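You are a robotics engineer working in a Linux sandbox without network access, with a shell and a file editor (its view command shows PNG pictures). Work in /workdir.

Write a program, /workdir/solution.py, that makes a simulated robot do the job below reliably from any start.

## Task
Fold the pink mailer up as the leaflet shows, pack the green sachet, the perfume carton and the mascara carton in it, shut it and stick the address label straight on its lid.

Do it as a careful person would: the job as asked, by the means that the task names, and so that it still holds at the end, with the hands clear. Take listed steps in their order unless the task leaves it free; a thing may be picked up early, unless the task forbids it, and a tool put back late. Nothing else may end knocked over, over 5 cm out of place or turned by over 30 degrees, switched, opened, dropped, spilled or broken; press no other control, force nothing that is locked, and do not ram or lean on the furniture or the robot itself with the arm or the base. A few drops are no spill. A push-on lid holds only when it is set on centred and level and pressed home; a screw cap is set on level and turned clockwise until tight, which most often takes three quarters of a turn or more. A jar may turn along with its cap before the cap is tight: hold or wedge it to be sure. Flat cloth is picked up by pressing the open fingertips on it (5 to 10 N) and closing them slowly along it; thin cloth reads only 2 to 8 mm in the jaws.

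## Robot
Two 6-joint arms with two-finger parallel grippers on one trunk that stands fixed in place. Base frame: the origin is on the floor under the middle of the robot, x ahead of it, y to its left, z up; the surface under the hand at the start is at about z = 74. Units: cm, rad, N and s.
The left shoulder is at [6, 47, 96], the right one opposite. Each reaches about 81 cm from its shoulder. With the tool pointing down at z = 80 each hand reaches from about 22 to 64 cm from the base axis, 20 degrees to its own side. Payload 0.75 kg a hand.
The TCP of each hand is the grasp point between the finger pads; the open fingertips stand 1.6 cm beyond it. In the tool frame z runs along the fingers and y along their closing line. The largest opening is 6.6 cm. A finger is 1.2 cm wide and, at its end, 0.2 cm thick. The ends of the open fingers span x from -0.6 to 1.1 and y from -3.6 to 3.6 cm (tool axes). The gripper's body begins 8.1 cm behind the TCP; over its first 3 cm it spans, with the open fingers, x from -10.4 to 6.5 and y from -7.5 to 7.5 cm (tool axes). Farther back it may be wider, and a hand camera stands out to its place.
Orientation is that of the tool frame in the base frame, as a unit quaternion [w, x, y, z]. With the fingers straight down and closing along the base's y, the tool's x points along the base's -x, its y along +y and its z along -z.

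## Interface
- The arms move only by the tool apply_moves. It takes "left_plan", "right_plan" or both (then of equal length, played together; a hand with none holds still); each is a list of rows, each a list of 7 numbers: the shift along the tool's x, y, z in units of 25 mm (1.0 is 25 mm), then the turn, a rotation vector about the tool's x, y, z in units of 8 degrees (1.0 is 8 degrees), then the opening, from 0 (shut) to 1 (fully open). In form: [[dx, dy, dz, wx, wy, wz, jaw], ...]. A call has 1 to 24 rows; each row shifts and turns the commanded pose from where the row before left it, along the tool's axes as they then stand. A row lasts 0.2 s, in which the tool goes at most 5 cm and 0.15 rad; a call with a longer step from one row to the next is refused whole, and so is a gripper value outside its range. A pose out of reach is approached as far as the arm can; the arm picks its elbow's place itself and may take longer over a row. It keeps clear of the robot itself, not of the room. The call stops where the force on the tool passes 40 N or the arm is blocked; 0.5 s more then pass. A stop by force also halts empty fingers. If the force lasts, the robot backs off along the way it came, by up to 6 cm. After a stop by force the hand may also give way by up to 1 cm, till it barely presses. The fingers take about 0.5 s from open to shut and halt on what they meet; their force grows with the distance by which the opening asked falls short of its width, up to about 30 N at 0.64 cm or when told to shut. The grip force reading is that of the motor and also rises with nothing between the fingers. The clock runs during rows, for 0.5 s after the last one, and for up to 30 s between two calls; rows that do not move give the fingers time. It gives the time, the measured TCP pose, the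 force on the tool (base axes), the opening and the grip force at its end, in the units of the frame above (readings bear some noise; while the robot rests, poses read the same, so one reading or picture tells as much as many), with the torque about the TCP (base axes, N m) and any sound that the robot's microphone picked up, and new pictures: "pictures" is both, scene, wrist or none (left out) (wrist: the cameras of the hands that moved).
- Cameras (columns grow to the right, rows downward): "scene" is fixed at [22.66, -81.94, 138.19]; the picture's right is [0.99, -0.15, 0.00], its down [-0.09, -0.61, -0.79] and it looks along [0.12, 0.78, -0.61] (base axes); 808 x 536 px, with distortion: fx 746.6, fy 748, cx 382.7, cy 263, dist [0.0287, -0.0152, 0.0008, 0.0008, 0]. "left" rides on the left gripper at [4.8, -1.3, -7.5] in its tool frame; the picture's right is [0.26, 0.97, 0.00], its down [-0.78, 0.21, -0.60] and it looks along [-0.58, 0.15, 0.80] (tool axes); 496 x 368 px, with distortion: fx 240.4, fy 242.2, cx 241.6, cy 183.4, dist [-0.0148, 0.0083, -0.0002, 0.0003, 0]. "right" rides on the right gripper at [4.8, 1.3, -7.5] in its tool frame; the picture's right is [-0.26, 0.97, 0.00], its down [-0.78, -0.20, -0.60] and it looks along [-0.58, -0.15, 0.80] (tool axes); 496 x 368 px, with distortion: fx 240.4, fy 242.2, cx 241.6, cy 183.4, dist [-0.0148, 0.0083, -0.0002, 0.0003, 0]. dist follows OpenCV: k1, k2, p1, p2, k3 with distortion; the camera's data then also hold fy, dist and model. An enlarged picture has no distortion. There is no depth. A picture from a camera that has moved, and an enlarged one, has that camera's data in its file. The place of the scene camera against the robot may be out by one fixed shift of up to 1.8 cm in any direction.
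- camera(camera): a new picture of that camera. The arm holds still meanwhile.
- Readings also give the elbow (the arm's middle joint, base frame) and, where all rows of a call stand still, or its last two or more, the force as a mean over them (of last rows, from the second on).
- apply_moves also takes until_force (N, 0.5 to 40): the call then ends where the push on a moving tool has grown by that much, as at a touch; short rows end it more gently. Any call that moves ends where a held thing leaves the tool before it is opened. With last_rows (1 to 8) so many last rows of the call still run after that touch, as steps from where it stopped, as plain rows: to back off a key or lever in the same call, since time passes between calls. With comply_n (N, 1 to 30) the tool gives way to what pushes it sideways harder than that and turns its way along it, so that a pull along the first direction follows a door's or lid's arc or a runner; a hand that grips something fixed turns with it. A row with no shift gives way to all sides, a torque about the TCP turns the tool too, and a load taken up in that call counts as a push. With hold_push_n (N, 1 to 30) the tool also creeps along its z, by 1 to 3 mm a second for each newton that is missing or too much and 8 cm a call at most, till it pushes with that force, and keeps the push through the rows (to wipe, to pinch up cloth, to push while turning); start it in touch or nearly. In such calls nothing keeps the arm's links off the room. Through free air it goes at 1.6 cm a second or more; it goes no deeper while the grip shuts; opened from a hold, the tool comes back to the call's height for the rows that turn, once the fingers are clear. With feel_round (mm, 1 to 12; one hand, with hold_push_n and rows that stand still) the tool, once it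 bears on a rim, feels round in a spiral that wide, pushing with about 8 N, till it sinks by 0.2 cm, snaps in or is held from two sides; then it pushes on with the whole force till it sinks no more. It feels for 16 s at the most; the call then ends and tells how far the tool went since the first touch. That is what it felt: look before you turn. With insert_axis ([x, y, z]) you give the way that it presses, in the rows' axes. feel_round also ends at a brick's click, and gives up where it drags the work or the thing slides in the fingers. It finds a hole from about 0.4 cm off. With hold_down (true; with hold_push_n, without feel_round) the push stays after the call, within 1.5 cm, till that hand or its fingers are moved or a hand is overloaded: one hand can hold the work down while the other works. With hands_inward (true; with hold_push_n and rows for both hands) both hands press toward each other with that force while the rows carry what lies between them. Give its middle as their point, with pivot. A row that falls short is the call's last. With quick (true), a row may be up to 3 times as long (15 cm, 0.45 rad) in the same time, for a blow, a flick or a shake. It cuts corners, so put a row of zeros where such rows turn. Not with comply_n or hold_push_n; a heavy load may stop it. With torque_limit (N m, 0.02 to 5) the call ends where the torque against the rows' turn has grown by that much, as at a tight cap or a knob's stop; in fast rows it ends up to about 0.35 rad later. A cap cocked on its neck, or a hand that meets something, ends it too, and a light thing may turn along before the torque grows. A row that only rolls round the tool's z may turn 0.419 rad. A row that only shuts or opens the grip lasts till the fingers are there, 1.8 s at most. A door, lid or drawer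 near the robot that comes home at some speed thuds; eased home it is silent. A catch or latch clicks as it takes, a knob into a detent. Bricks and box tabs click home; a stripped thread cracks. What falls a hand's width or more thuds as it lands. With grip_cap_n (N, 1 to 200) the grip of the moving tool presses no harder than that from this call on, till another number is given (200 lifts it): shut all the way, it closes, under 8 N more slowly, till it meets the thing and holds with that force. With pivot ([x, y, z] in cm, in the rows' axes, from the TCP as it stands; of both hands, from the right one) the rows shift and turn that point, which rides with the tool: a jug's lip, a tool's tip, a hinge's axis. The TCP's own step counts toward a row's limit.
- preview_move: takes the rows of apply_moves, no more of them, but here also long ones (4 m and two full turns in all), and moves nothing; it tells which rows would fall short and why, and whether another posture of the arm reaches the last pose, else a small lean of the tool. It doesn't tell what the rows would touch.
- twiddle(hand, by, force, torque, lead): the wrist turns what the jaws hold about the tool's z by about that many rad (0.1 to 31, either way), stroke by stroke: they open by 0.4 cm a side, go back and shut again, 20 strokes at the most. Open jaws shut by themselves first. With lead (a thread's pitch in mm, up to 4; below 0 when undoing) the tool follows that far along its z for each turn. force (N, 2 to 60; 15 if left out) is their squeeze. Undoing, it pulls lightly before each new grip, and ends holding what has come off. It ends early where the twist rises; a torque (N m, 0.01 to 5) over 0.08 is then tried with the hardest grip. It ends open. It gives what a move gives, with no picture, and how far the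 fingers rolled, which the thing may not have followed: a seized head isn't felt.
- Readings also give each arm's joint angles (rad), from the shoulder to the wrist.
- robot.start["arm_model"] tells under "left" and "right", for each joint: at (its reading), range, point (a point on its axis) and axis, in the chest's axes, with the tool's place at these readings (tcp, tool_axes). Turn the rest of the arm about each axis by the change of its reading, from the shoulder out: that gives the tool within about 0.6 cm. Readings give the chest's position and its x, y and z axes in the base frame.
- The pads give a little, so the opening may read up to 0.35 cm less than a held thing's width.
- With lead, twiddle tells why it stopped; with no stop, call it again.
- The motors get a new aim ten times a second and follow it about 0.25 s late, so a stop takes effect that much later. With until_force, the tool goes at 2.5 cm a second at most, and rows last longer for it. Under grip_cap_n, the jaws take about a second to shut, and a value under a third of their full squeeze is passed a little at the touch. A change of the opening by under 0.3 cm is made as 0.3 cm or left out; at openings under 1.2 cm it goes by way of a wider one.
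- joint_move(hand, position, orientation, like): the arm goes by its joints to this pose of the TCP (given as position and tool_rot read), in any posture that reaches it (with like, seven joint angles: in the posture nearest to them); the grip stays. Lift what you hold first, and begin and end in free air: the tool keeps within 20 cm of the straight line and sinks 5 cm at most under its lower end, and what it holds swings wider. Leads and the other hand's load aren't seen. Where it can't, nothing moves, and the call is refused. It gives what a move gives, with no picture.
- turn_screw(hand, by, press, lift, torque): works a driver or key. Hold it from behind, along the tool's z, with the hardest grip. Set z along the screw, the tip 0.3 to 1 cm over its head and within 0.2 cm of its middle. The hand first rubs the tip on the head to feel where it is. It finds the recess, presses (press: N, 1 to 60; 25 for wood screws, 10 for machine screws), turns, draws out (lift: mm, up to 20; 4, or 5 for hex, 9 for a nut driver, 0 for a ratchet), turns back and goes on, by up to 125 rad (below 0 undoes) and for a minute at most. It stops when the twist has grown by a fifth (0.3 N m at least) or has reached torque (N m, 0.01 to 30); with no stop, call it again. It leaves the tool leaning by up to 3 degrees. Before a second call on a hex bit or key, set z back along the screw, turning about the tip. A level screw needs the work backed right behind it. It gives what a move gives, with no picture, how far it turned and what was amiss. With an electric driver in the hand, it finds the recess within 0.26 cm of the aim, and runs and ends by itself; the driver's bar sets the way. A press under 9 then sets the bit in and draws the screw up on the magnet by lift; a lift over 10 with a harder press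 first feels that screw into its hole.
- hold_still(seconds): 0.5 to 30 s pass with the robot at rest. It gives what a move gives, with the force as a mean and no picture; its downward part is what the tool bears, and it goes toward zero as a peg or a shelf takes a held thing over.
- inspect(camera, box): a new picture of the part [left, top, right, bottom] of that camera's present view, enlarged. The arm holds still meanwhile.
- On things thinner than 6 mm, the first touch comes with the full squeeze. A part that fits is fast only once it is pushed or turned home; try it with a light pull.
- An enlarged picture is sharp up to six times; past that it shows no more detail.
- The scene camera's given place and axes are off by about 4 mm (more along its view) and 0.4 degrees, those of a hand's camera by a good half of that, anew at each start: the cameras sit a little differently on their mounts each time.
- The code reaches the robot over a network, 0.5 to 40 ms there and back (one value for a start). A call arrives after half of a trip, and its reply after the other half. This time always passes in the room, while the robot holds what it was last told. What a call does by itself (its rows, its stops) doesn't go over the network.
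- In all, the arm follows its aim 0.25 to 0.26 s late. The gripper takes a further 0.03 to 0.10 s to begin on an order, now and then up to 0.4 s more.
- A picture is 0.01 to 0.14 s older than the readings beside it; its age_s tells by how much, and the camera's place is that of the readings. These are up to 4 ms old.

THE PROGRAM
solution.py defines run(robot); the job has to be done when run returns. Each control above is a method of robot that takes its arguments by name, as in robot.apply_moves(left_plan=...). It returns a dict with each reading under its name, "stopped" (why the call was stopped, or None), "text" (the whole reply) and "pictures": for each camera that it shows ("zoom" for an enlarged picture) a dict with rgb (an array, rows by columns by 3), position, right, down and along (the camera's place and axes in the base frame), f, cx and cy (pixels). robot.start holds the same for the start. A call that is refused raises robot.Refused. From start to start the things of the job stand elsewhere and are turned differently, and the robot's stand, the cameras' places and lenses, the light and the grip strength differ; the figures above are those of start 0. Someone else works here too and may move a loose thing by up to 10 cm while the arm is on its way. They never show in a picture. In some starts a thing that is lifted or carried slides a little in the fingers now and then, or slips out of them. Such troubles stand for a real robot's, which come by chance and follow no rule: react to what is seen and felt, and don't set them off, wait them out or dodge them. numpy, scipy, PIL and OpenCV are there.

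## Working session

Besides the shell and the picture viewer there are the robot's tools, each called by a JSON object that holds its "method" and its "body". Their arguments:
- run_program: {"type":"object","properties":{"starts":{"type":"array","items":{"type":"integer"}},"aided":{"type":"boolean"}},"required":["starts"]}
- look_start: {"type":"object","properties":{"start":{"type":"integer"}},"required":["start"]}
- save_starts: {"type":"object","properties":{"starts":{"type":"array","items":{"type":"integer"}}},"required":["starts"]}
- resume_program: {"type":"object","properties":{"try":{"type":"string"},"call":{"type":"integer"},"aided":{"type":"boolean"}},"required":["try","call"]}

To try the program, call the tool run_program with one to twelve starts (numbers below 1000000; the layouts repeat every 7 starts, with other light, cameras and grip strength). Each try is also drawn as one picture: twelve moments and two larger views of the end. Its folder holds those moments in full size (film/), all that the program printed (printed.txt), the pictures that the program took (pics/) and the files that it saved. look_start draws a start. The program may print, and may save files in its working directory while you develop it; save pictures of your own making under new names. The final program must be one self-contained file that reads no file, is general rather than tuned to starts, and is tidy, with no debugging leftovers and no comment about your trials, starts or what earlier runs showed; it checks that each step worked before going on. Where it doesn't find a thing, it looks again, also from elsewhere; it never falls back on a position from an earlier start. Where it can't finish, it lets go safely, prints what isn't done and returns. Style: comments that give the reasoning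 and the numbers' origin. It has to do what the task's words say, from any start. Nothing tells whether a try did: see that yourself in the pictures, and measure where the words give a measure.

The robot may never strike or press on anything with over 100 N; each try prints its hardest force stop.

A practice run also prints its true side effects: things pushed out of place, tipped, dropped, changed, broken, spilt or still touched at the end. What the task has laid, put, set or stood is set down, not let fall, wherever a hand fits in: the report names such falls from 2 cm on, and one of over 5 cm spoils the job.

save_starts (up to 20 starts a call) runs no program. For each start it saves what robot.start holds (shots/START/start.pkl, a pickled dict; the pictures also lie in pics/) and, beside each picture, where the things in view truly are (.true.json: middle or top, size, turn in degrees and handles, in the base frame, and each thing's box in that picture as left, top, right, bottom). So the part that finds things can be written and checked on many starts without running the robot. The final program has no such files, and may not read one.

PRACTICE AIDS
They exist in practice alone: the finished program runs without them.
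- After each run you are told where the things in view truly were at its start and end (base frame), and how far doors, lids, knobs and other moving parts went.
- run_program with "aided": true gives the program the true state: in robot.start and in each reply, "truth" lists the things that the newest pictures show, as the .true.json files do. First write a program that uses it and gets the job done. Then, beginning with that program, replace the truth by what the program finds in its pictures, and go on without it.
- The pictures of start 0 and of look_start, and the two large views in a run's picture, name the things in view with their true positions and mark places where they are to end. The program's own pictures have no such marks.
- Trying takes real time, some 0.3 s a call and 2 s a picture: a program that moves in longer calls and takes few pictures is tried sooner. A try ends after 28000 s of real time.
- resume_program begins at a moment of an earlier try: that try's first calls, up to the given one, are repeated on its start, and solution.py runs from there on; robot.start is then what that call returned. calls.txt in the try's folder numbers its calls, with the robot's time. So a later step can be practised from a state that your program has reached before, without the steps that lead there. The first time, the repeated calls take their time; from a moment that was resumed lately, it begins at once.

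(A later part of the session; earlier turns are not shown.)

```bash
cd /workdir/dev; cat p5_rig.py p6_fold.py
```

```text
class Blocked(Exception):
    """The robot stopped a move before its end."""


# A waypoint in the base frame: the place midway between the fingertips, the tool's axes, the opening,
# the push wanted on the surroundings (N), and the most the tips may travel in a row on the way there.
Way = namedtuple("Way", "tip R jaw push step")


class Rig:
    """Moves the true fingertips along waypoints, through the estimated errors of the arms."""

    def __init__(self, robot):
        self.robot, self.last, self.belief, self.clicks = robot, robot.start, Belief(), 0
        self.command, self.q, self.lag, self.way, self.rows = {}, {}, {}, {}, {}
        for hand in HANDS:
            self.resync(hand, 1.0)

    def resync(self, hand, jaw):
        """Take the measured pose as the commanded one, as the robot does after a stop."""
        self.command[hand] = read_pose(self.last, hand)
        self.q[hand], self.lag[hand], self.rows[hand] = read_joints(self.last, hand), np.zeros(6), []
        self.way[hand] = Way(*self.pose(hand), jaw, np.zeros(3), 1)

    def pose(self, hand):
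        p, R = true_chain(hand, read_joints(self.last, hand), self.belief.x)[:2]
        return p + R @ TIP, R

    def frame(self):
        x, y, yaw = self.belief.x[:3]
        return vec(x, y, TABLE), rz(yaw)

    def folds(self, hand):
        """The fold angles in degrees, those of the side panels being the ones on this hand's side."""
        return {name.replace(hand + " ", ""): deg(self.belief.x[5 + i]) for i, name in enumerate(NAMES) if i}

    def touch(self, hand, height):
        """The shut fingertips bear on something of known height, which corrects the arm's errors."""
        p, R, points, axes = true_chain(hand, read_joints(self.last, hand), self.belief.x)
        tip = p + R @ TIP
        lowest = tip[2] - 0.5 * abs(R[2, 0]) - 0.2 * abs(R[2, 1])
        row = np.zeros(SIZE)
        row[ARM[hand]][:12] = np.r_[np.cross(axes, tip - points)[:, 2], UP, np.cross(np.eye(3), tip - points[0])[:, 2]]
        self.belief.measure(row, TABLE + height - lowest, 0.2)

    def at(self, hand, place, lean, jaw, finger=0, push=(0, 0, 0), step=4.0, frame=None):
        """A waypoint in the mailer's frame, mirrored so that one description serves both hands.

        place and push are (toward the lid, toward this hand's side, up from the table). lean is
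        (azimuth, tilt, roll) as for tool(), the azimuth counted from the lid's direction toward the
        other hand's side. finger 1 or -1 puts that finger's tip at the place; with roll 90, finger 1
        is the lower one."""
        origin, B = frame or self.frame()
        s = SIDE[hand]
        mirror = np.diag([1, s, 1])
        R = B @ mirror @ (tool(*lean) if isinstance(lean, tuple) else lean) @ mirror
        tip = origin + B @ (vec(*place) * (1, s, 1)) - R[:, 1] * s * finger * HALF_OPEN * jaw
        return Way(tip, R, jaw, B @ (vec(*push) * (1, s, 1)), step)

    def motor_angles(self, hand, tip, R):
        """The joint readings at which the true fingertips are at this pose."""
        e = self.belief.x[ARM[hand]]
        B, S = rotv(e[9:12]), SHOULDER[hand]
        q = joints(hand, S + (tip - R @ TIP - S - e[6:9]) @ B, B.T @ R)
        if q is None:
            raise Blocked(f"the {hand} hand cannot reach {tip.round(1)}")
        q -= e[:6]
        if abs(q[5]) > 2.6 and q[5] * self.q[hand][5] < -5:     # just past the stop: stay there rather than spin round
            q[5] = np.sign(self.q[hand][5]) * WRIST_RANGE
        q[[3, 5]] = np.clip(q[[3, 5]], -WRIST_RANGE, WRIST_RANGE)
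        return q

    def add_row(self, hand, tip, R, jaw, push):
        q = self.motor_angles(hand, tip, R)
        # Friction leaves each joint behind its command by LAG, and a push bends it by torque / STIFFNESS.
        self.lag[hand] = np.clip(self.lag[hand] + 2 * (q - self.q[hand]), -LAG, LAG)
        self.q[hand] = q
        points, axes = chain(hand, q)[2:]
        goal = chain(hand, q + self.lag[hand] - SAG + np.cross(axes, (tip - points) / 100) @ push / STIFFNESS)[:2]
        self.rows[hand].append((*goal, float(jaw)))

    def queue(self, hand, path):
        """The tips go in straight lines. The tool turns as the joints would, which keeps the wrist in its range."""
        for b in path:
            a = self.way[hand]
            start, end = self.motor_angles(hand, a.tip, a.R), self.motor_angles(hand, b.tip, b.R)

            def axes(t):
                return true_chain(hand, start + (end - start) * t, self.belief.x)[1]

            turn = max(6 * norm(logr(axes(t / 6).T @ axes((t + 1) / 6))) for t in range(6))
            count = int(max(norm(b.tip - a.tip) / b.step, turn / 0.135, abs(end - start).max() / 0.25, norm(b.push - a.push) / 8) - 1e-6) + 1
            for t in np.arange(1, count + 1) / count:
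                tip, jaw, push = (u + (v - u) * t for u, v in ((a.tip, b.tip), (a.jaw, b.jaw), (a.push, b.push)))
                self.add_row(hand, tip, axes(t), np.clip(jaw, 0, 1), push)
            self.way[hand] = b

    def plan(self, ways):
        """Queue {hand: waypoints}; the hands set out together, after all that was queued before."""
        for hand, path in ways.items():
            self.queue(hand, path)
        self.pause(0)

    def pause(self, rows):
        length = max(map(len, self.rows.values())) + rows
        for hand, queued in self.rows.items():
            queued += [queued[-1] if queued else (*self.command[hand], float(self.way[hand].jaw))] * (length - len(queued))

    def call(self, name, **arguments):
        reply = getattr(self.robot, name)(**arguments)
        self.last = {**self.last, "pictures": {}, **reply}
        self.clicks += sum(line.count("click") for line in reply["text"].splitlines() if line.startswith("heard"))
        return reply

    def steps_to(self, goals):
        """Rows that take both commanded poses to these, split so that none passes 5 cm or 0.15 rad."""
        moves = {hand: (goals[hand][0] - p, logr(A.T @ goals[hand][1])) for hand, (p, A) in self.command.items()}
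        parts = int(max(max(norm(shift) / 4.9, norm(turn) / 0.148) for shift, turn in moves.values())) + 1
        rows = [{hand: [*map(float, shift @ self.command[hand][1] @ rotv(turn * i / parts) / 2.5 / parts),
                        *map(float, deg(turn) / 8 / parts), goals[hand][2]] for hand, (shift, turn) in moves.items()} for i in range(parts)]
        return rows

    def play(self, pictures=None, chunk=24, carrying=False, **options):
        """Send the queued rows. A picture is up to 0.14 s older than its readings, so a still row precedes it."""
        self.pause(1 if pictures else 0)
        todo = [dict(zip(HANDS, goals)) for goals in zip(*(self.rows[hand] for hand in HANDS))]
        self.rows = {hand: [] for hand in HANDS}
        while todo:
            rows, done = [], []
            for goals in todo:
                more = self.steps_to(goals)
                if rows and len(rows) + len(more) > chunk:
                    break
                rows += more
                done.append(len(rows))
                self.command = {hand: goals[hand][:2] for hand in HANDS}
            if pictures and len(done) == len(todo):
                options["pictures"] = pictures
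            reply = self.call("apply_moves", **{hand + "_plan": [row[hand] for row in rows] for hand in HANDS}, **options)
            trouble = reply["stopped"] or ("out of reach" in reply["text"] and "a pose was out of reach")
            if trouble:
                row = re.search(r"stopped in row (\d+)", reply["text"])
                done = [n for n in done if n < (int(row[1]) if row else len(rows))]
                if carrying or "left the tool" not in trouble:
                    for hand in HANDS:
                        self.resync(hand, todo[len(done)][hand][2])
                    raise Blocked(trouble)
                # Card that slides between the fingers while it is being folded is no mishap: go on from here.
                self.command = {hand: read_pose(self.last, hand) for hand in HANDS}
            todo = todo[len(done):]

    def views(self):
        return [View(picture, *((name, read_joints(self.last, name)) if name in HANDS else ()))
                for name, picture in self.last["pictures"].items()]


BENCH = vec(38.5, 1.0, 0.0)     # x, y, yaw at which both arms reach every panel and clear the stand
OTHER = {"left": "right", "right": "left"}
ramp = np.interp


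def both(rig, *place, **options):
    return {hand: [rig.at(hand, *place, **options)] for hand in HANDS}


def press(rig, hand, place, lean, force, jaw=0, above=3.0):
    """Waypoints that bring a hand down on the card, to hold it to the table."""
    return [rig.at(hand, (*place, above), lean, jaw), rig.at(hand, (*place, 0.7), lean, jaw, step=2),
            rig.at(hand, (*place, 0.3), lean, jaw, push=(0, 0, -force), step=1)]


def rise(rig, hand, height):
    way = rig.way[hand]
    return [way._replace(tip=way.tip + UP * z, push=np.zeros(3), step=step) for z, step in ((1, 1), (height, 3))]


def swing(hinge, radius, angle, behind=0.0):
    """Distance out and height of a point on a panel raised by angle, or behind its outer face."""
    c, s = np.cos(rad(angle)), np.sin(rad(angle))
    return hinge + radius * c + behind * s, HALF + radius * s - behind * c


def square_up(rig):
    lean, place = (90, 25, 90), (3, 13)
    start = rig.belief.x[:3].copy()
    rig.plan({hand: press(rig, hand, place, (90 + SIDE[hand] * deg(start[2]), 25, 90), 14) for hand in HANDS})
    steps = int(max(norm((BENCH - start)[:2]), 13 * abs(start[2] - BENCH[2])) / 1.5) + 1
    for t in np.arange(1, steps + 1) / steps:
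        x, y, yaw = start + (BENCH - start) * t
        for hand in HANDS:
            way = rig.way[hand]
            tip = rig.at(hand, (*place, 0.3), lean, 0, frame=(vec(x, y, TABLE), rz(yaw))).tip
            drag = 6 * (tip - way.tip) / norm(tip - way.tip)
            rig.queue(hand, [way._replace(tip=tip, push=drag - 14 * UP, step=2)])
    rig.pause(2)
    rig.plan({hand: rise(rig, hand, 5) for hand in HANDS})
    rig.expect_pose(BENCH)
    rig.look()


def hold(rig, hand, place, lean, force=15):
    """Press the card to the table with the shut fingertips, once the hand hovers over the place."""
    rig.plan({hand: press(rig, hand, place, lean, 10)[1:]})
    rig.pause(1)
    rig.play()
    rig.touch(hand, 2 * HALF)
    brace(rig, hand, np.zeros(3), force)


def brace(rig, hand, against, force=15):
    """The holder pushes back by most of what the other hand pushes; the table's friction takes the rest."""
    rig.queue(hand, [rig.way[hand]._replace(push=-0.75 * against * vec(1, 1, 0) - force * UP)])


def blend(start, goal, t):
    return {**start, **{name: start[name] + (angle - start[name]) * t for name, angle in goal.items()}}


def slope(R, away):
    """The angle by which a panel with these axes has risen from the table, 0 to 360 degrees."""
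    return (deg(np.arctan2(R[2] @ away, away @ R @ away)) + 45) % 360 - 45


Edge = namedtuple("Edge", "panel u v lean finger force")
FRONT_EDGE = Edge("front", -11.9, 3, tool(0, 5, -90), -1, 13)
WING_EDGE = Edge("wing", 17.6, 13.55, ry(-rad(10)) @ tool(90, 25, 90), 1, 13)
SIDE_EDGE = Edge("inner", 0, 22.33, tool(90, 20, 90), 1, 13)


def over_edge(rig, hand, edge, clear=1.3, above=4.0):
    p = locate(rig.folds(hand), *edge[:3])[0]
    return rig.at(hand, p + clear * AWAY[panel_index("left", edge.panel)] + above * UP, edge.lean, 1, edge.finger)


def pry(rig, hand, edge, goal):
    """One open finger's pad pushes level against a panel's edge and carries it up by friction."""
    folds, away = rig.folds(hand), AWAY[panel_index("left", edge.panel)]
    start, R = locate(folds, *edge[:3])
    first, last = slope(R, away), slope(locate(blend(folds, goal, 1), *edge[:3])[1], away)
    bite, force = np.clip(start[2] - HALF, 0, 1.7), edge.force * ramp(first, (2, 5), (1, 0.85))
    pad = edge.lean[:, 2] @ away / edge.lean[2, 2]

    def at(angle, clear, push, step):
        p = locate(blend(folds, goal, (angle - first) / (last - first)), *edge[:3])[0]
        depth = ramp(angle, (35, 70), (bite, 1.7))
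        p += away * (clear - depth * min(pad, np.tan(rad(90 - max(angle, 1))))) - UP * (depth + HALF)
        return rig.at(hand, (*p[:2], max(p[2], 0.05)), edge.lean, 1, edge.finger, push, step)

    down = -4 * UP * (bite < 1.5)
    rig.plan({hand: [over_edge(rig, hand, edge, 1.3, 0.4 - bite)._replace(step=2), at(first, 1.1, down, 1)]})
    rig.pause(1)
    angle = first
    while True:
        inward = force * ramp(angle, (0, 3, 6, 20, 30, 45, 90), (0.85, 0.85, 1, 1, 0.85, 0.65, 0.4)) * ramp(angle - first, (0, 30), (ramp(first, (5, 30), (1, 0.2)), 1))
        rig.queue(hand, [at(angle, 0, -inward * away + (down if angle == first else UP * ramp(angle, (10, 20), (1, -1))), 0.4 if angle < 30 else 0.9)])
        brace(rig, OTHER[hand], rig.way[hand].push)
        rig.pause(int(angle == first))
        if angle == last:
            break
        angle = min(last, angle + np.clip(0.35 * angle, 2.5, 12))
    rig.expect(hand, **goal)
    rig.play(chunk=8)


def sprung(folds):
    """Where creases come to rest after being folded this far."""
    return {name: max(0, 0.55 * (angle - 11)) for name, angle in folds.items()}


def let_go(rig, hand, edge, goal):
    """Ease the panel back to where it will rest, and lift the finger clear."""
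    brace(rig, OTHER[hand], np.zeros(3))
    rig.expect(hand, **sprung(goal))
    away = AWAY[panel_index("left", edge.panel)]
    p = locate({**rig.folds(hand), **sprung(goal)}, *edge[:3])[0] + away
    rig.plan({hand: [rig.at(hand, p + z * UP, edge.lean, 1, edge.finger, step=1.5) for z in (0, 3)]})


def lift_edge(rig, hand, edge, goal, spot, lean, enough):
    """Pry until the edge rests at least this high. A finger that slips off leaves a slight set, which
    gives the next try a deeper bite."""
    holder = OTHER[hand]
    for _ in range(4):
        rig.plan({hand: [over_edge(rig, hand, edge)], holder: [rig.at(holder, (*spot, 3), lean, 0)]})
        rig.look()
        if locate(rig.folds(hand), *edge[:3])[0][2] - HALF >= enough:
            return
        hold(rig, holder, spot, lean)
        pry(rig, hand, edge, goal)
        let_go(rig, hand, edge, goal)
        rig.plan({holder: rise(rig, holder, 2)})
        rig.look()
    raise Blocked(f"the {edge.panel} panel would not lift")


def crease_front(rig):
    lean = (95, 44, 90)
    rig.plan({"left": [rig.at("left", (-6, 6, 10), FRONT_EDGE.lean, 1)], "right": [rig.at("right", (4.5, 9, 6), lean, 0)]})
    lift_edge(rig, "left", FRONT_EDGE, {"front": 33}, (4.5, -0.5), lean, 0.3)


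def crease_wing(rig):
    lean = (80, 40, 90)
    rig.plan({"left": rise(rig, "left", 4) + [rig.at("left", (4, 14, 10), (70, 20, 40), 1)], "right": [rig.at("right", (8, 5, 6), lean, 0)]})
    lift_edge(rig, "left", WING_EDGE, {"wing": 45}, (17, 3), lean, 0.3)


def raise_back(rig):
    hand, holder, low, spot, radius = "left", "right", (10, 41, -90), (0.0, -3), 10.8
    u = 5.66 + radius

    def lean(angle):
        bend, skew = ramp(angle, (0, 40, 95), (34, 26, 0)), ramp(angle, (0, 40, 95), (-3, 10, 26))
        return ry(-rad(angle)) @ rx(rad(bend)) @ rz(-rad(skew)) @ tool(90, 90, 270)

    def at(angle, jaw=1, push=None, step=1.8, v=8.2):
        out, z = swing(5.66, radius, angle, HALF)
        if push is None:
            push = (-3 * np.sin(rad(angle)), -2, 3 * np.cos(rad(angle)))
        return rig.at(hand, (out, v, z), lean(angle), jaw, -1, push=push, step=step)

    rig.plan({hand: [rig.at(hand, (u, 15, 12), (90, 40, 130), 1), rig.at(hand, (u, 16, 9), lean(0), 1, -1),
                     rig.at(hand, (u, 14.5, 0.6), lean(0), 1, -1, step=2)],
              holder: [rig.at(holder, (6, 3, 6), (80, 30, 90), 0), rig.at(holder, (0, 3, 8), (10, 25, -90), 0), rig.at(holder, (*spot, 3), low, 0)]})
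    hold(rig, holder, spot, low, 13)
    rig.plan({hand: [rig.at(hand, (u, v, 0.05), lean(0), 1, -1, push=(0, -inward, -2), step=0.9) for v, inward in ((13.5, 0), (8.4, 3))]})
    rig.pause(1)
    rig.play()
    for angles in ((6, 15, 25, 40), (60, 78, 93, 104)):
        rig.plan({hand: [at(a) for a in angles]})
        rig.expect(hand, back=angles[-1])
        rig.play()
        rig.need("back", angles[-1] - 22)
    rig.plan({hand: [at(104, jaw, v=5.8) for jaw in (1, 0.75, 0.5, 0.25, 0)]})
    rig.pause(2)

    def held(angle, force, step=1.8):
        return at(angle, 0, (0, -0.2 * force, -force), step, 5.8)

    rig.plan({hand: [held(106, 9)]})
    rig.play()
    rig.plan({holder: rise(rig, holder, 1)})
    rig.pause(1)
    rig.play()
    rig.plan({holder: [rig.at(holder, (-4.5, -1, 2.5), (10, 40, -90), 0), rig.at(holder, (-4.5, 20, 5), (10, 38, -90), 0)]})
    rig.play()
    for angle, force in ((125, 9), (141, 10)):
        rig.plan({hand: [held(angle, force, 1)]})
        rig.expect(hand, back=angle)
        rig.play()
    rig.call("hold_still", seconds=6)
    rig.plan({hand: [held(angle, force) for angle, force in ((125, 9), (110, 8), (95, 6), (85, 3))]})
    rig.expect(hand, back=84, wing=10)
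    rig.play()
    out, z = swing(5.66, radius, 84)
    rig.plan({hand: [rig.at(hand, (out, 5.8, z), lean(84), 0.7)]})
    rig.pause(2)
    rig.plan({hand: [rig.at(hand, (out, 15, z + 5), lean(84), 0.7)]})
    rig.look()


def raise_front(rig):
    hand, holder, spot, lean = "left", "right", (2, 7.6), (85, 43, 90)
    edge = FRONT_EDGE._replace(v=-2.3)
    rig.plan({hand: [rig.at(hand, (-2, 22, 16), (60, 25, 90), 1), rig.at(hand, (-7, 12, 12), edge.lean, 1)],
              holder: [rig.at(holder, (-4, 18, 10), (60, 15, 60), 0), rig.at(holder, (-1, 16, 9), lean, 0)]})
    rig.plan({hand: [over_edge(rig, hand, edge)], holder: [rig.at(holder, (*spot, 3), lean, 0)]})
    rig.look()
    hold(rig, holder, spot, lean)
    pry(rig, hand, edge, {"front": 85})
    rig.need("front", 60)

    def go(angle, force):
        p, R = locate({"front": angle}, "front", -10.2, edge.v, HALF)
        rig.queue(hand, [rig.at(hand, p, (0, ramp(angle, (90, 130), (5, 15)), -90), ramp(angle, (100, 140), (1, 0.3)), -1, force * R[:, 2], 1.2)])
        brace(rig, holder, rig.way[hand].push)
        rig.pause(0)

    for angle in (100, 115, 130, 140, 148):
        go(angle, 7)
    rig.expect(hand, front=146)
    rig.play()
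    rig.call("hold_still", seconds=6)
    for angle, force in ((130, 4), (110, 2), (90, 0), (70, 0)):
        go(angle, force)
    rig.expect(hand, front=82)
    rig.plan({hand: rise(rig, hand, 5), holder: [rig.at(holder, (0, 9, 3), lean, 0)]})
    rig.look()


FLOOR_SPOT, FLOOR_LEAN = (-1, 2.6), (88, 19, 270)


def take_places(rig, hand, way):
    """The other hand goes to hover over the floor, by way of a place beside the box and clear of the lid."""
    holder = OTHER[hand]
    for h, goal in ((hand, way), (holder, rig.at(holder, (*FLOOR_SPOT, 9), FLOOR_LEAN, 0))):
        if norm(logr(rig.way[h].R.T @ goal.R)) > 0.8:
            aside = rig.at(h, (-6, 14, 12), FLOOR_LEAN, 0).tip
            rig.queue(h, [rig.way[h]._replace(tip=aside, push=np.zeros(3), step=4), goal._replace(tip=aside)])
    rig.pause(0)
    rig.plan({hand: [way], holder: [rig.at(holder, (*FLOOR_SPOT, 9), FLOOR_LEAN, 0)]})


def fold_ear(rig, hand, ear):
    end, jaws, azimuths = (1, (0.6, 0.35, 0.5), (98, 86, 71)) if ear == "back ear" else (-1, (0.6, 0, 0), (82, 82, 92))
    folds = rig.folds(hand)

    def at(angle, beyond=0.0, clear=0.0, force=0.0, step=1.5):
        radius = ramp(angle, (100, 150), (4.3, 3.2)) + beyond
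        p, R = locate({**folds, ear: angle}, ear, end * 6.8, 8.98 + radius, 0.2 + clear)
        lean = ramp(angle, (20, 100, 150), azimuths) + end * max(0, -angle), 53, ramp(angle, (80, 120), (0, 15 * (end > 0)))
        return rig.at(hand, (*p[:2], max(p[2], 1.3)), lean, ramp(angle, (50, 100, 150), jaws), end, force * R[:, 2], step)

    start = folds[ear]
    rig.plan({hand: [way._replace(tip=way.tip + z * UP) for way, z in
                     ((at(start, 2.5, 1.3, step=4), 2.7), (at(start, clear=1.3), 1.5), (at(start, clear=1.3), 0))]})
    rig.play()
    rig.plan({hand: [at(a, force=2) for a in np.linspace(start, 152, 9)]})
    rig.expect(hand, **{ear: 152})
    rig.play(chunk=3)
    rig.call("hold_still", seconds=4)
    rig.plan({hand: [at(a) for a in (130, 100)] + [rig.at(hand, (0, 16, 5), (90, 52, 0), rig.way[hand].jaw, step=3)]})
    rig.expect(hand, **{ear: 85})
    rig.play()


def fold_ears(rig, hand):
    holder = OTHER[hand]
    rig.plan({h: rise(rig, h, 5) for h in HANDS})
    take_places(rig, hand, rig.at(hand, (0, 16, 6), (90, 52, 0), 0.8))
    rig.plan({holder: [rig.at(holder, (*FLOOR_SPOT, 3), FLOOR_LEAN, 0)]})
    rig.look()
    hold(rig, holder, FLOOR_SPOT, FLOOR_LEAN)
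    for ear in ("back ear", "front ear"):
        fold_ear(rig, hand, ear)
        rig.need(hand + " " + ear, 60)
    rig.plan({holder: rise(rig, holder, 3)})
    rig.look()


def straighten(rig, hand):
    holder, lean = OTHER[hand], (90, 19, 270)
    rig.plan({h: rise(rig, h, 5) for h in HANDS})
    take_places(rig, hand, rig.at(hand, (-9, 9, 10), lean, 0))
    rig.plan({holder: [rig.at(holder, (*FLOOR_SPOT, 3), FLOOR_LEAN, 0)]})
    hold(rig, holder, FLOOR_SPOT, FLOOR_LEAN)

    def front(angle, step):
        return rig.at(hand, locate({"front": angle}, "front", -10.3, 7, 0.8)[0], lean, 0, step=step)

    def back(angle, v, step):
        return rig.at(hand, locate({"back": angle, "lid": 0, "wing": 0}, "wing", 18, v, 0.8)[0], lean, 0, step=step)

    rig.plan({hand: [front(60, 3), front(95, 1)]})
    rig.play("both")
    rig.call("hold_still", seconds=3)
    rig.plan({hand: [front(70, 0.7), rig.at(hand, (-8, 12, 10), lean, 0), rig.at(hand, (-2, 17, 12), lean, 0), back(52, 16.5, 4), back(52, 12, 3), back(93, 12, 1.5)]})
    rig.play("both")
    rig.call("hold_still", seconds=3)
    rig.plan({hand: [back(72, 12, 0.7), back(68, 17, 3)]})
    rig.look()


def crease_side(rig, hand):
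    rig.plan({h: rise(rig, h, 5) for h in HANDS})
    take_places(rig, hand, over_edge(rig, hand, SIDE_EDGE, above=7))
    lift_edge(rig, hand, SIDE_EDGE, {"outer": 10, "top": 45, "inner": 45}, FLOOR_SPOT, FLOOR_LEAN, 3.5)


def lift_side(rig, hand):
    holder = OTHER[hand]

    def at(outer, inner, jaw, clear=0.0, beyond=0.0, step=1.5):
        p, R = locate({"outer": outer, "top": 0, "inner": inner}, "inner", 0, 20.2 + beyond, clear)
        return rig.at(hand, p, (90, 90 - outer - inner, 90), jaw, step=step)

    def deep(outer, top, jaw, beyond=0.0, step=1.5):
        p, R = locate({"outer": outer, "top": top}, "top", -3.8, 15.35 + beyond)
        return rig.at(hand, p, R @ rz(rad(10)) @ tool(90, 90, 90), jaw, step=step)

    rig.plan({hand: [at(0, 70, 1, 1.2, 5, 3)]})
    hold(rig, holder, FLOOR_SPOT, FLOOR_LEAN)
    rig.plan({hand: [at(0, 70, 1, 1.2, -0.3), at(0, 70, 0.6, 0.5), at(0, 70, 0.3), at(0, 70, 0)]})
    rig.pause(2)
    rig.play()
    rig.plan({hand: [at(outer, inner, 0) for outer, inner in ((10, 68), (22, 60), (35, 45), (60, 10))]})
    rig.expect(hand, outer=60, inner=10)
    rig.play()
    rig.plan({hand: [at(42, 5, 0), at(42, 5, 0.8)]})
    rig.pause(2)
    rig.plan({hand: [deep(42, 0, 0.8)]})
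    rig.expect(hand, outer=30, inner=25)
    rig.play()
    rig.plan({hand: [deep(42, 0, jaw) for jaw in (0.5, 0.25, 0)]})
    rig.pause(2)
    rig.expect(hand, outer=42, inner=0)
    rig.play()
    rig.plan({hand: [deep(outer, top, 0, 0.3 * min(top / 88, 1)) for outer, top in ((36, 20), (24, 42), (9, 70), (3, 102))]})
    rig.expect(hand, outer=3, top=102)
    rig.play()
    rig.call("hold_still", seconds=6)
    rig.plan({hand: [deep(outer, top, 0, 0.3) for outer, top in ((30, 70), (50, 55))]})
    rig.expect(hand, outer=50, top=55)
    rig.play()
    rig.plan({hand: [deep(32, 60, 0, 0.3), deep(32, 60, 0.8, 0.3)]})
    rig.pause(2)
    rig.plan({hand: [deep(32, 60, 0.8, 9, 3)]})
    rig.expect(hand, outer=25, top=56, inner=22)
    rig.look()


def side_way(rig, hand, v, z, tilt, width, inward=0.0, down=0.0, step=1.0):
    lean = rx(-rad(tilt)) @ ry(-rad(ramp(tilt, (0, 40, 55), (20, 10, 5)))) @ tool(90, 0, 90)
    return rig.at(hand, (-1.0, v, z), lean, width / (2 * HALF_OPEN), 1, (0, -inward, -down), step)


def raise_side(rig, hand):
    at = partial(side_way, rig, hand)
    rig.plan({hand: [at(19, 9, 30, 0, step=3), at(17.7, 1.5, 30, 0, step=2), at(15, 1.2, 38, 0)]})
    rig.play()
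    rig.plan({hand: [at(13.5, 1.5, 42, 0, 1), at(11.5, 3.6, 42, 0, 2), at(9.5, 4.3, 42, 0, 3)]})
    rig.expect(hand, outer=90)
    rig.play()
    rig.call("hold_still", seconds=5)
    rig.plan({hand: [at(12, 4, 42, 0), at(15.5, 3.4, 42, 0), at(17.2, 3.4, 48, 4.8, step=2)]})
    rig.expect(hand, outer=50)
    rig.look()


def roll_side(rig, hand):
    holder, at = OTHER[hand], partial(side_way, rig, hand)
    rig.plan({hand: [at(v, z, tilt, 4.8, 1.5) for v, z, tilt in ((14, 3.4, 55), (12, 3.5, 55), (10.7, 3.8, 53))]
              + [at(9.5, 3.9, 48, 4.8, 2.5)]})
    rig.expect(hand, outer=90, inner=35)
    rig.play()
    rig.plan({hand: [at(9.5, 3.8, 33, 4.8, 2.5), at(9.5, 3.7, 18, 4.6, 2.5), at(9.5, 3.7, 18, 4.6)]})
    rig.expect(hand, top=70, inner=47)
    rig.play()
    rig.plan({holder: rise(rig, holder, 8) + [rig.at(holder, (-3, 14, 11), FLOOR_LEAN, 0)]})
    rig.play()


def lock_side(rig, hand):
    at, clicks = partial(side_way, rig, hand), rig.clicks

    def nip(z, tilt, width, down=0.0):
        return at(9.5 + (z - 6.5) * np.tan(rad(tilt)), z, tilt, width, 0, down, 0.6)

    for grip in (9, 12, 14):
        rig.plan({hand: [at(9.5, 3.3, 5, 4), nip(2.8, -6, 3.4), nip(2.6, -15, 3), nip(2.5, -15, 2.3)]})
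        rig.expect(hand, top=75, inner=100)
        rig.play()
        rig.plan({hand: [nip(2.4, -15, 2, 3)._replace(jaw=0)]})
        rig.pause(3)
        rig.play()
        rig.plan({hand: [nip(z, -15, 2.2, down)._replace(jaw=0) for z, down in ((2.1, 10), (1.3, 2 * grip))]})
        rig.pause(2)
        rig.play(grip_cap_n=grip)
        rig.plan({hand: [nip(1.5, -15, 2.8, 3)]})
        rig.pause(1)
        rig.plan({hand: [at(10.6, 2.5, -3, 4)]})
        rig.play(grip_cap_n=200)
        if rig.clicks >= clicks + 2:
            break
    rig.plan({hand: [at(11.3, 3, 0, 4.8), at(11.3, 9, 0, 4.8, step=2)]})
    rig.expect(hand, outer=90, top=85, inner=95)
    rig.look()
```

```bash
cd /workdir/dev; cat p7_shut.py s5.py d_dev.py chk.sh mk.sh
```

```text
def aside(rig, hand, lean, jaw=1):
    return rig.at(hand, (-2, 20, 16), lean, jaw)


def crease_flap(rig, hand):
    folds, skew = rig.folds(hand), 18

    def at(angle, jaw, beyond=0.0, step=1.5):
        p, R = locate({**folds, "flap": angle}, "flap", 23.7 + beyond, 2.5 + 0.3 * beyond)
        return rig.at(hand, p, R @ tool(180 - skew, 90, 90), jaw, push=(0, 0, -2 * (jaw == 0)), step=step)

    rig.plan({hand: [aside(rig, hand, (90, 30, 0))._replace(step=4), rig.at(hand, (3, 14, 25), (90, 30, 0), 1), at(0, 1, 6, 4), at(0, 1, step=2)]})
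    rig.play()
    rig.plan({hand: [at(0, 0.4), at(0, 0)]})
    rig.pause(2)
    rig.play()
    for angles in ((15, 30), (50, 70), (88, 105)):
        rig.plan({hand: [at(angle, 0) for angle in angles]})
        rig.expect(hand, flap=angles[-1])
        rig.play()
    rig.call("hold_still", seconds=5)
    rig.plan({hand: [at(85, 0), at(62, 0), at(62, 0.5)]})
    rig.pause(1)
    rig.plan({hand: [at(62, 0.5, 6.5, 2)]})
    rig.expect(hand, flap=60)
    rig.look()


def squeeze_flap(rig, hand):
    folds = rig.folds(hand)

    def at(angle, width, clear=0.0, force=0.0, step=1.0):
        p, R = locate({**folds, "flap": angle}, "flap", 27.0, 1.0, HALF + clear)
        lean = locate(folds, "lid", 0, 0)[1] @ tool(160, 90, 90)
        return rig.at(hand, p, lean, width / (2 * HALF_OPEN), -1, (0, 0, -force), step)

    start = folds["flap"]
    rig.plan({hand: [at(start, 6, 2.5, step=3), at(start, 6, 0.5)]})
    rig.play()
    for angle, width in ((75, 6), (90, 6), (110, 5.6), (130, 4.6), (150, 3.2), (165, 2)):
        rig.plan({hand: [at(angle, width, force=ramp(angle, (60, 90, 150), (3, 5, 2)))]})
        rig.expect(hand, flap=angle)
        rig.play()
    rig.plan({hand: [at(176, 0.6)._replace(jaw=0)]})
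    rig.pause(2)
    rig.expect(hand, flap=174)
    rig.look()


def wing_way(rig, hand, folds, angle, width, clear=0.0, force=0.0, step=1.2):
    p, R = locate({**folds, "wing": angle}, "wing", 18.2, 8.18 + 3.8, HALF + clear)
    lean = locate(folds, "lid", 0, 0)[1] @ tool(118, 90, 90)
    return rig.at(hand, p, lean, width / (2 * HALF_OPEN), -1, force * R[:, 2], step)


def squeeze_wing(rig, hand):
    folds = rig.folds(hand)
    at, start = partial(wing_way, rig, hand, folds), folds["wing"]
    first = at(start, 5.5, 2.2, step=3)
    out = rig.at(hand, (0, 1, 0), (0, 0, 0), 0).tip - rig.frame()[0]
    rig.plan({hand: [first._replace(tip=first.tip + 6 * out + 2 * UP, step=4), first]})
    rig.play()
    for angles in ((start, 25), (45, 65), (90, 110), (130, 150)):
        rig.plan({hand: [at(angle, ramp(angle, (100, 150), (5.5, 3.3)), force=2) for angle in angles]})
        rig.expect(hand, wing=angles[-1])
        rig.play()
    rig.plan({hand: [at(170, 1.1)._replace(jaw=0)]})
    rig.pause(2)
    rig.expect(hand, wing=165)
    rig.look()


def leave_flap(rig, hand):
    way = rig.way[hand]
    rig.plan({hand: [way._replace(jaw=0.35)]})
    rig.pause(2)
    rig.plan({hand: [way._replace(jaw=0.35, tip=way.tip - 8 * way.R[:, 2], step=2), rig.at(hand, (8, 17, 20), (90, 45, 0), 0.8)]})
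    rig.look()


def crease_lid(rig):
    folds = rig.folds("left")
    for angles in ((12, 24), (40, 58)):
        rig.plan({hand: [wing_way(rig, hand, {**folds, "lid": angle}, 170, 1.1)._replace(jaw=0, push=-2 * UP) for angle in angles] for hand in HANDS})
        rig.expect("left", lid=angles[-1])
        rig.play()
    rig.call("hold_still", seconds=6)
    folds["lid"] = 33
    rig.plan({hand: [wing_way(rig, hand, folds, 170, 1.1)._replace(jaw=0)] for hand in HANDS})
    rig.expect("left", lid=33)
    rig.play()
    for angle, width in ((150, 3.3), (120, 5), (90, 5.5)):
        rig.plan({hand: [wing_way(rig, hand, folds, angle, width)] for hand in HANDS})
        for hand in HANDS:
            rig.expect(hand, wing=angle, flap=100)
        rig.play()
    rig.plan({hand: [wing_way(rig, hand, folds, 90, 5.5, 5, step=2)] for hand in HANDS})
    rig.look()


def shut_lid(rig, hand):
    folds = rig.folds(hand)

    def at(angle, width, clear=0.0, force=0.0, step=1.0):
        p = locate({**folds, "lid": angle}, "lid", 19.8, 1.0, HALF)[0] + clear * UP
        return rig.at(hand, p, ry(-rad(ramp(angle, (30, 60), (-10, 12)))) @ tool(90, 18, 0), width / (2 * HALF_OPEN), 1, (0, 0, -force), step)

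    start = folds["lid"]
    rig.plan({hand: [at(start, 4.4, 7, step=3), at(start, 4.4, 0.5)], OTHER[hand]: [aside(rig, OTHER[hand], (90, 50, 0))]})
    rig.play()
    for angle, width in ((42, 4.3), (52, 4.2), (60, 4.1), (68, 4.1), (72, 6.6), (82, 6.6), (92, 6.6)):
        rig.plan({hand: [at(angle, width, force=ramp(angle, (30, 60, 92), (2, 4, 6)))]})
        rig.expect(hand, lid=angle)
        rig.play()
    rig.call("hold_still", seconds=6)
    rig.play("both")
    rig.plan({hand: [at(92, 6.6, clear) for clear in (0, 2, 8)]})
    rig.look()
def run(robot):
    b=Dev(robot)
    if OFFLINE:
        for h in HANDS: b.expect(h,front=88,back=88,outer=90,top=82,inner=97,front_ear=90,back_ear=90)
        b.sync(); b.plan({'left':[b.at('left',(-1,12,9),(90,45,90),.7)],'right':[b.at('right',(-3,14,11),FLOOR_LEAN,0)]}); b.play()
    b.steps(('flap1',lambda:crease_flap(b,'left')),('flap2',lambda:squeeze_flap(b,'left')),
      ('wingR',lambda:(b.plan({'right':[aside(b,'right',(90,30,0))]}),squeeze_wing(b,'right'))),('leave',lambda:leave_flap(b,'left')),('wingL',lambda:squeeze_wing(b,'left')),
      ('lid1',lambda:crease_lid(b)),('lid2',lambda:shut_lid(b,'left')))

SHORT={n:(n[0].upper() if n[0] in 'lr' and ' ' in n else '')+{'front':'F','back':'B','lid':'Lid','flap':'Flap','outer':'o','top':'t','inner':'i','front ear':'fe','back ear':'be','wing':'w','floor':''}[n.split(' ',1)[1] if ' ' in n else n] for n in NAMES}
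def fmt(v): return ' '.join(f'{a:.1f}' for a in v)
def angles(st,seen=NAMES,old=None): return ' '.join(f'{SHORT[n]}{"=" if n in seen else "?"}{deg(st[5+i]):.0f}' for i,n in enumerate(NAMES) if i and (abs(deg(st[5+i]))>1.5 if old is None else abs(deg(st[5+i]-old[5+i]))>1))
class Dev(Rig):
    """aided harness: truth for the mailer, vision for the arms, resumable"""
    verbose=True; shown=None
    def __init__(s,robot):
        s.n=0; s.hist=[]; s.true=np.zeros(22); s.shift=np.zeros(3); s.memo={}
        super().__init__(robot)
        if robot.start['clock']>0:
            best=None
            for f in sorted(glob.glob('/workdir/runs/*/hist2.pkl'))[-40:]:
                for e in pickle.load(open(f,'rb')):
                    d=abs(e[0]-robot.start['clock'])*.1+np.abs(np.array(e[1])-robot.start['left_position']).sum()+np.abs(np.array(e[2])-robot.start['right_position']).sum()
                    if best is None or d<=best[0]: best=(d,e)
            d=pickle.loads(best[1][3]); print('resume',round(best[0],2),best[1][4])
            s.belief.x,s.belief.cov=d.pop('x'),d.pop('cov'); s.way={h:Way(*w) for h,w in d.pop('way').items()}; s.__dict__.update(d)
        s.upd()
    def upd(s):
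        if 'truth' in s.last: s.true=truth_state(s.last['truth'],s.true)
    def mark(s,name):
        d=dict(x=s.belief.x,cov=s.belief.cov,way={h:tuple(w) for h,w in s.way.items()},**{k:getattr(s,k) for k in('command','q','lag','true','shift','memo','n')})
        s.hist.append((s.last['clock'],s.last['left_position'],s.last['right_position'],pickle.dumps(d),name)); pickle.dump(s.hist,open('hist2.pkl','wb'))
        print('== mark',name,'call',s.n,'t',s.last['clock'])
    def call(s,name,**k):
        r=super().call(name,**k); s.n+=1; s.upd()
        if r.get('pictures'): pickle.dump({**{k:v for k,v in s.last.items() if k!='arm_model'},'x':s.belief.x.copy(),'cov':s.belief.cov.copy(),'true':s.true.copy(),'shift':s.shift},open(f'pic{s.n:03d}.pkl','wb'))
        extra=[l for l in r['text'].split('\n') if any(w in l for w in('short','stopped','sound','click','heard'))]
        if extra: print('  !!',extra)
        if s.verbose and name=='apply_moves':
            o,B=s.frame(); line=f"{s.n} {s.last['clock']:.1f}"
            for h in HANDS:
                if np.abs(np.array(k[h+'_plan'])[:,:6]).sum()>0: line+=f" {h[0]} {fmt((s.pose(h)[0]-o)@B*vec(1,SIDE[h],1))} F {' '.join('%.0f'%f for f in s.last[h+'_wrist_force']@B*vec(1,SIDE[h],1))} w{s.last[h+'_grip_width']:.1f}/{s.last[h+'_gripper_force']:.0f};"
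            m=[t for t in s.last.get('truth',[]) if t['name']=='pink mailer']
            seen=[TN.get(t['name'][12:]) for t in s.last.get('truth',[])]; old=s.shown if not r.get('pictures') else None
            s.shown=s.true.copy() if old is None else np.where(abs(deg(s.true-old))>1,s.true,old)
            print(line,angles(s.true,seen,old),'|',fmt(s.true[:3]*vec(1,1,57.3)),*[f"z{t['centre'][2]} t{t['tilt']}" for t in m if t['tilt'] or t['centre'][2]>74.2])
        return r
    log=[]
    def play(s,*a,**k):
        super().play(*a,**k)
        for h in HANDS:
            q=read_joints(s.last,h); s.log.append((s.n,h,joints(h,*s.command[h],q),q,s.last[h+'_wrist_force'],s.last[h+'_ft_torque'],tuple(s.way[h]),s.pose(h)[0],s.q[h].copy()))
        pickle.dump(s.log,open('log.pkl','wb'))
    def sync(s):
        s.belief.x[BOX]=s.true; s.belief.x[:3]+=s.shift
    def start(s):
        B=s.belief; V=s.views()
        for v in V:
            if v.hand: B.sight_fingers(v)
        B.x[:3]=B.locate_flat(V)[1]
        B.x,B.cov=B.fit(V,None,[B.swivel(v,B.x,9 if v.hand else 2) for v in V],(1.5,1.2,1,.8,.6,.4,.3,.2,.2))
        for place,lean in (((4,13,16),(90,15,90)),((4,12,14),(90,60,170))):
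            s.plan({h:[s.at(h,place,lean,1,frame=(s.frame()[0],np.eye(3)))] for h in HANDS}); s.play('wrist'); V=s.views()
            B.x,B.cov=B.fit(V,None,[B.swivel(v,B.x,4) for v in V])
        s.shift=B.x[:3]-s.true[:3]; print('shift',s.shift)
    def ang(s,n): return deg(s.true[5+INDEX[n]])
    def expect(s,hand,**k):
        for n,a in k.items(): s.true[5+panel_index(hand,n)]=rad(a)
    def expect_pose(s,p): pass
    def touch(s,h,z):
        x=s.belief.x.copy(); z0=s.pose(h)[0][2]; super().touch(h,z); s.shift=s.shift+(s.belief.x-x)[:3]; print('  touch',h,'%.2f -> %.2f'%(z0-74,s.pose(h)[0][2]-74))
    pics='both'
    def look(s):
        s.play(s.pics); s.sync()
    def need(s,n,lo):
        if s.ang(n)<lo: s.play('both'); print('FAILED',n,s.ang(n),lo); raise SystemExit
    def steps(s,*L):
        for name,f in L:
            if name in s.memo: continue
            try: f()
            except SystemExit: return
            except Blocked as e: print('BLOCKED',e); s.play('both'); return
            s.memo[name]=1; s.mark(name)
def square(b):
    for i in range(3):
        if norm((b.belief.x[:3]-BENCH)*(1,1,20))>.8: square_up(b)
#!/bin/bash
cd /workdir/dev; python sim.py $1 ${2:-37,-1.5,5} 2>&1 | sed -E 's/ \[[lr] fin-[A-Za-z]{1,3} (0\.[0-9]|-0\.[0-4])@[0-9]+\]//g' | grep -v 'rows [0-9]*$' | cut -c1-300
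#!/bin/bash
# dev build: parts + aided harness + script
cd /workdir/dev; cat p1_motion.py p2_model.py p3_view.py p4_belief.py p5_rig.py p6_fold.py p7_shut.py d_truth.py d_dev.py > ../solution.py
echo "OFFLINE=False; VAR=int(os.getcwd().split('start')[-1])" >> ../solution.py; cat "$@" >> ../solution.py
```

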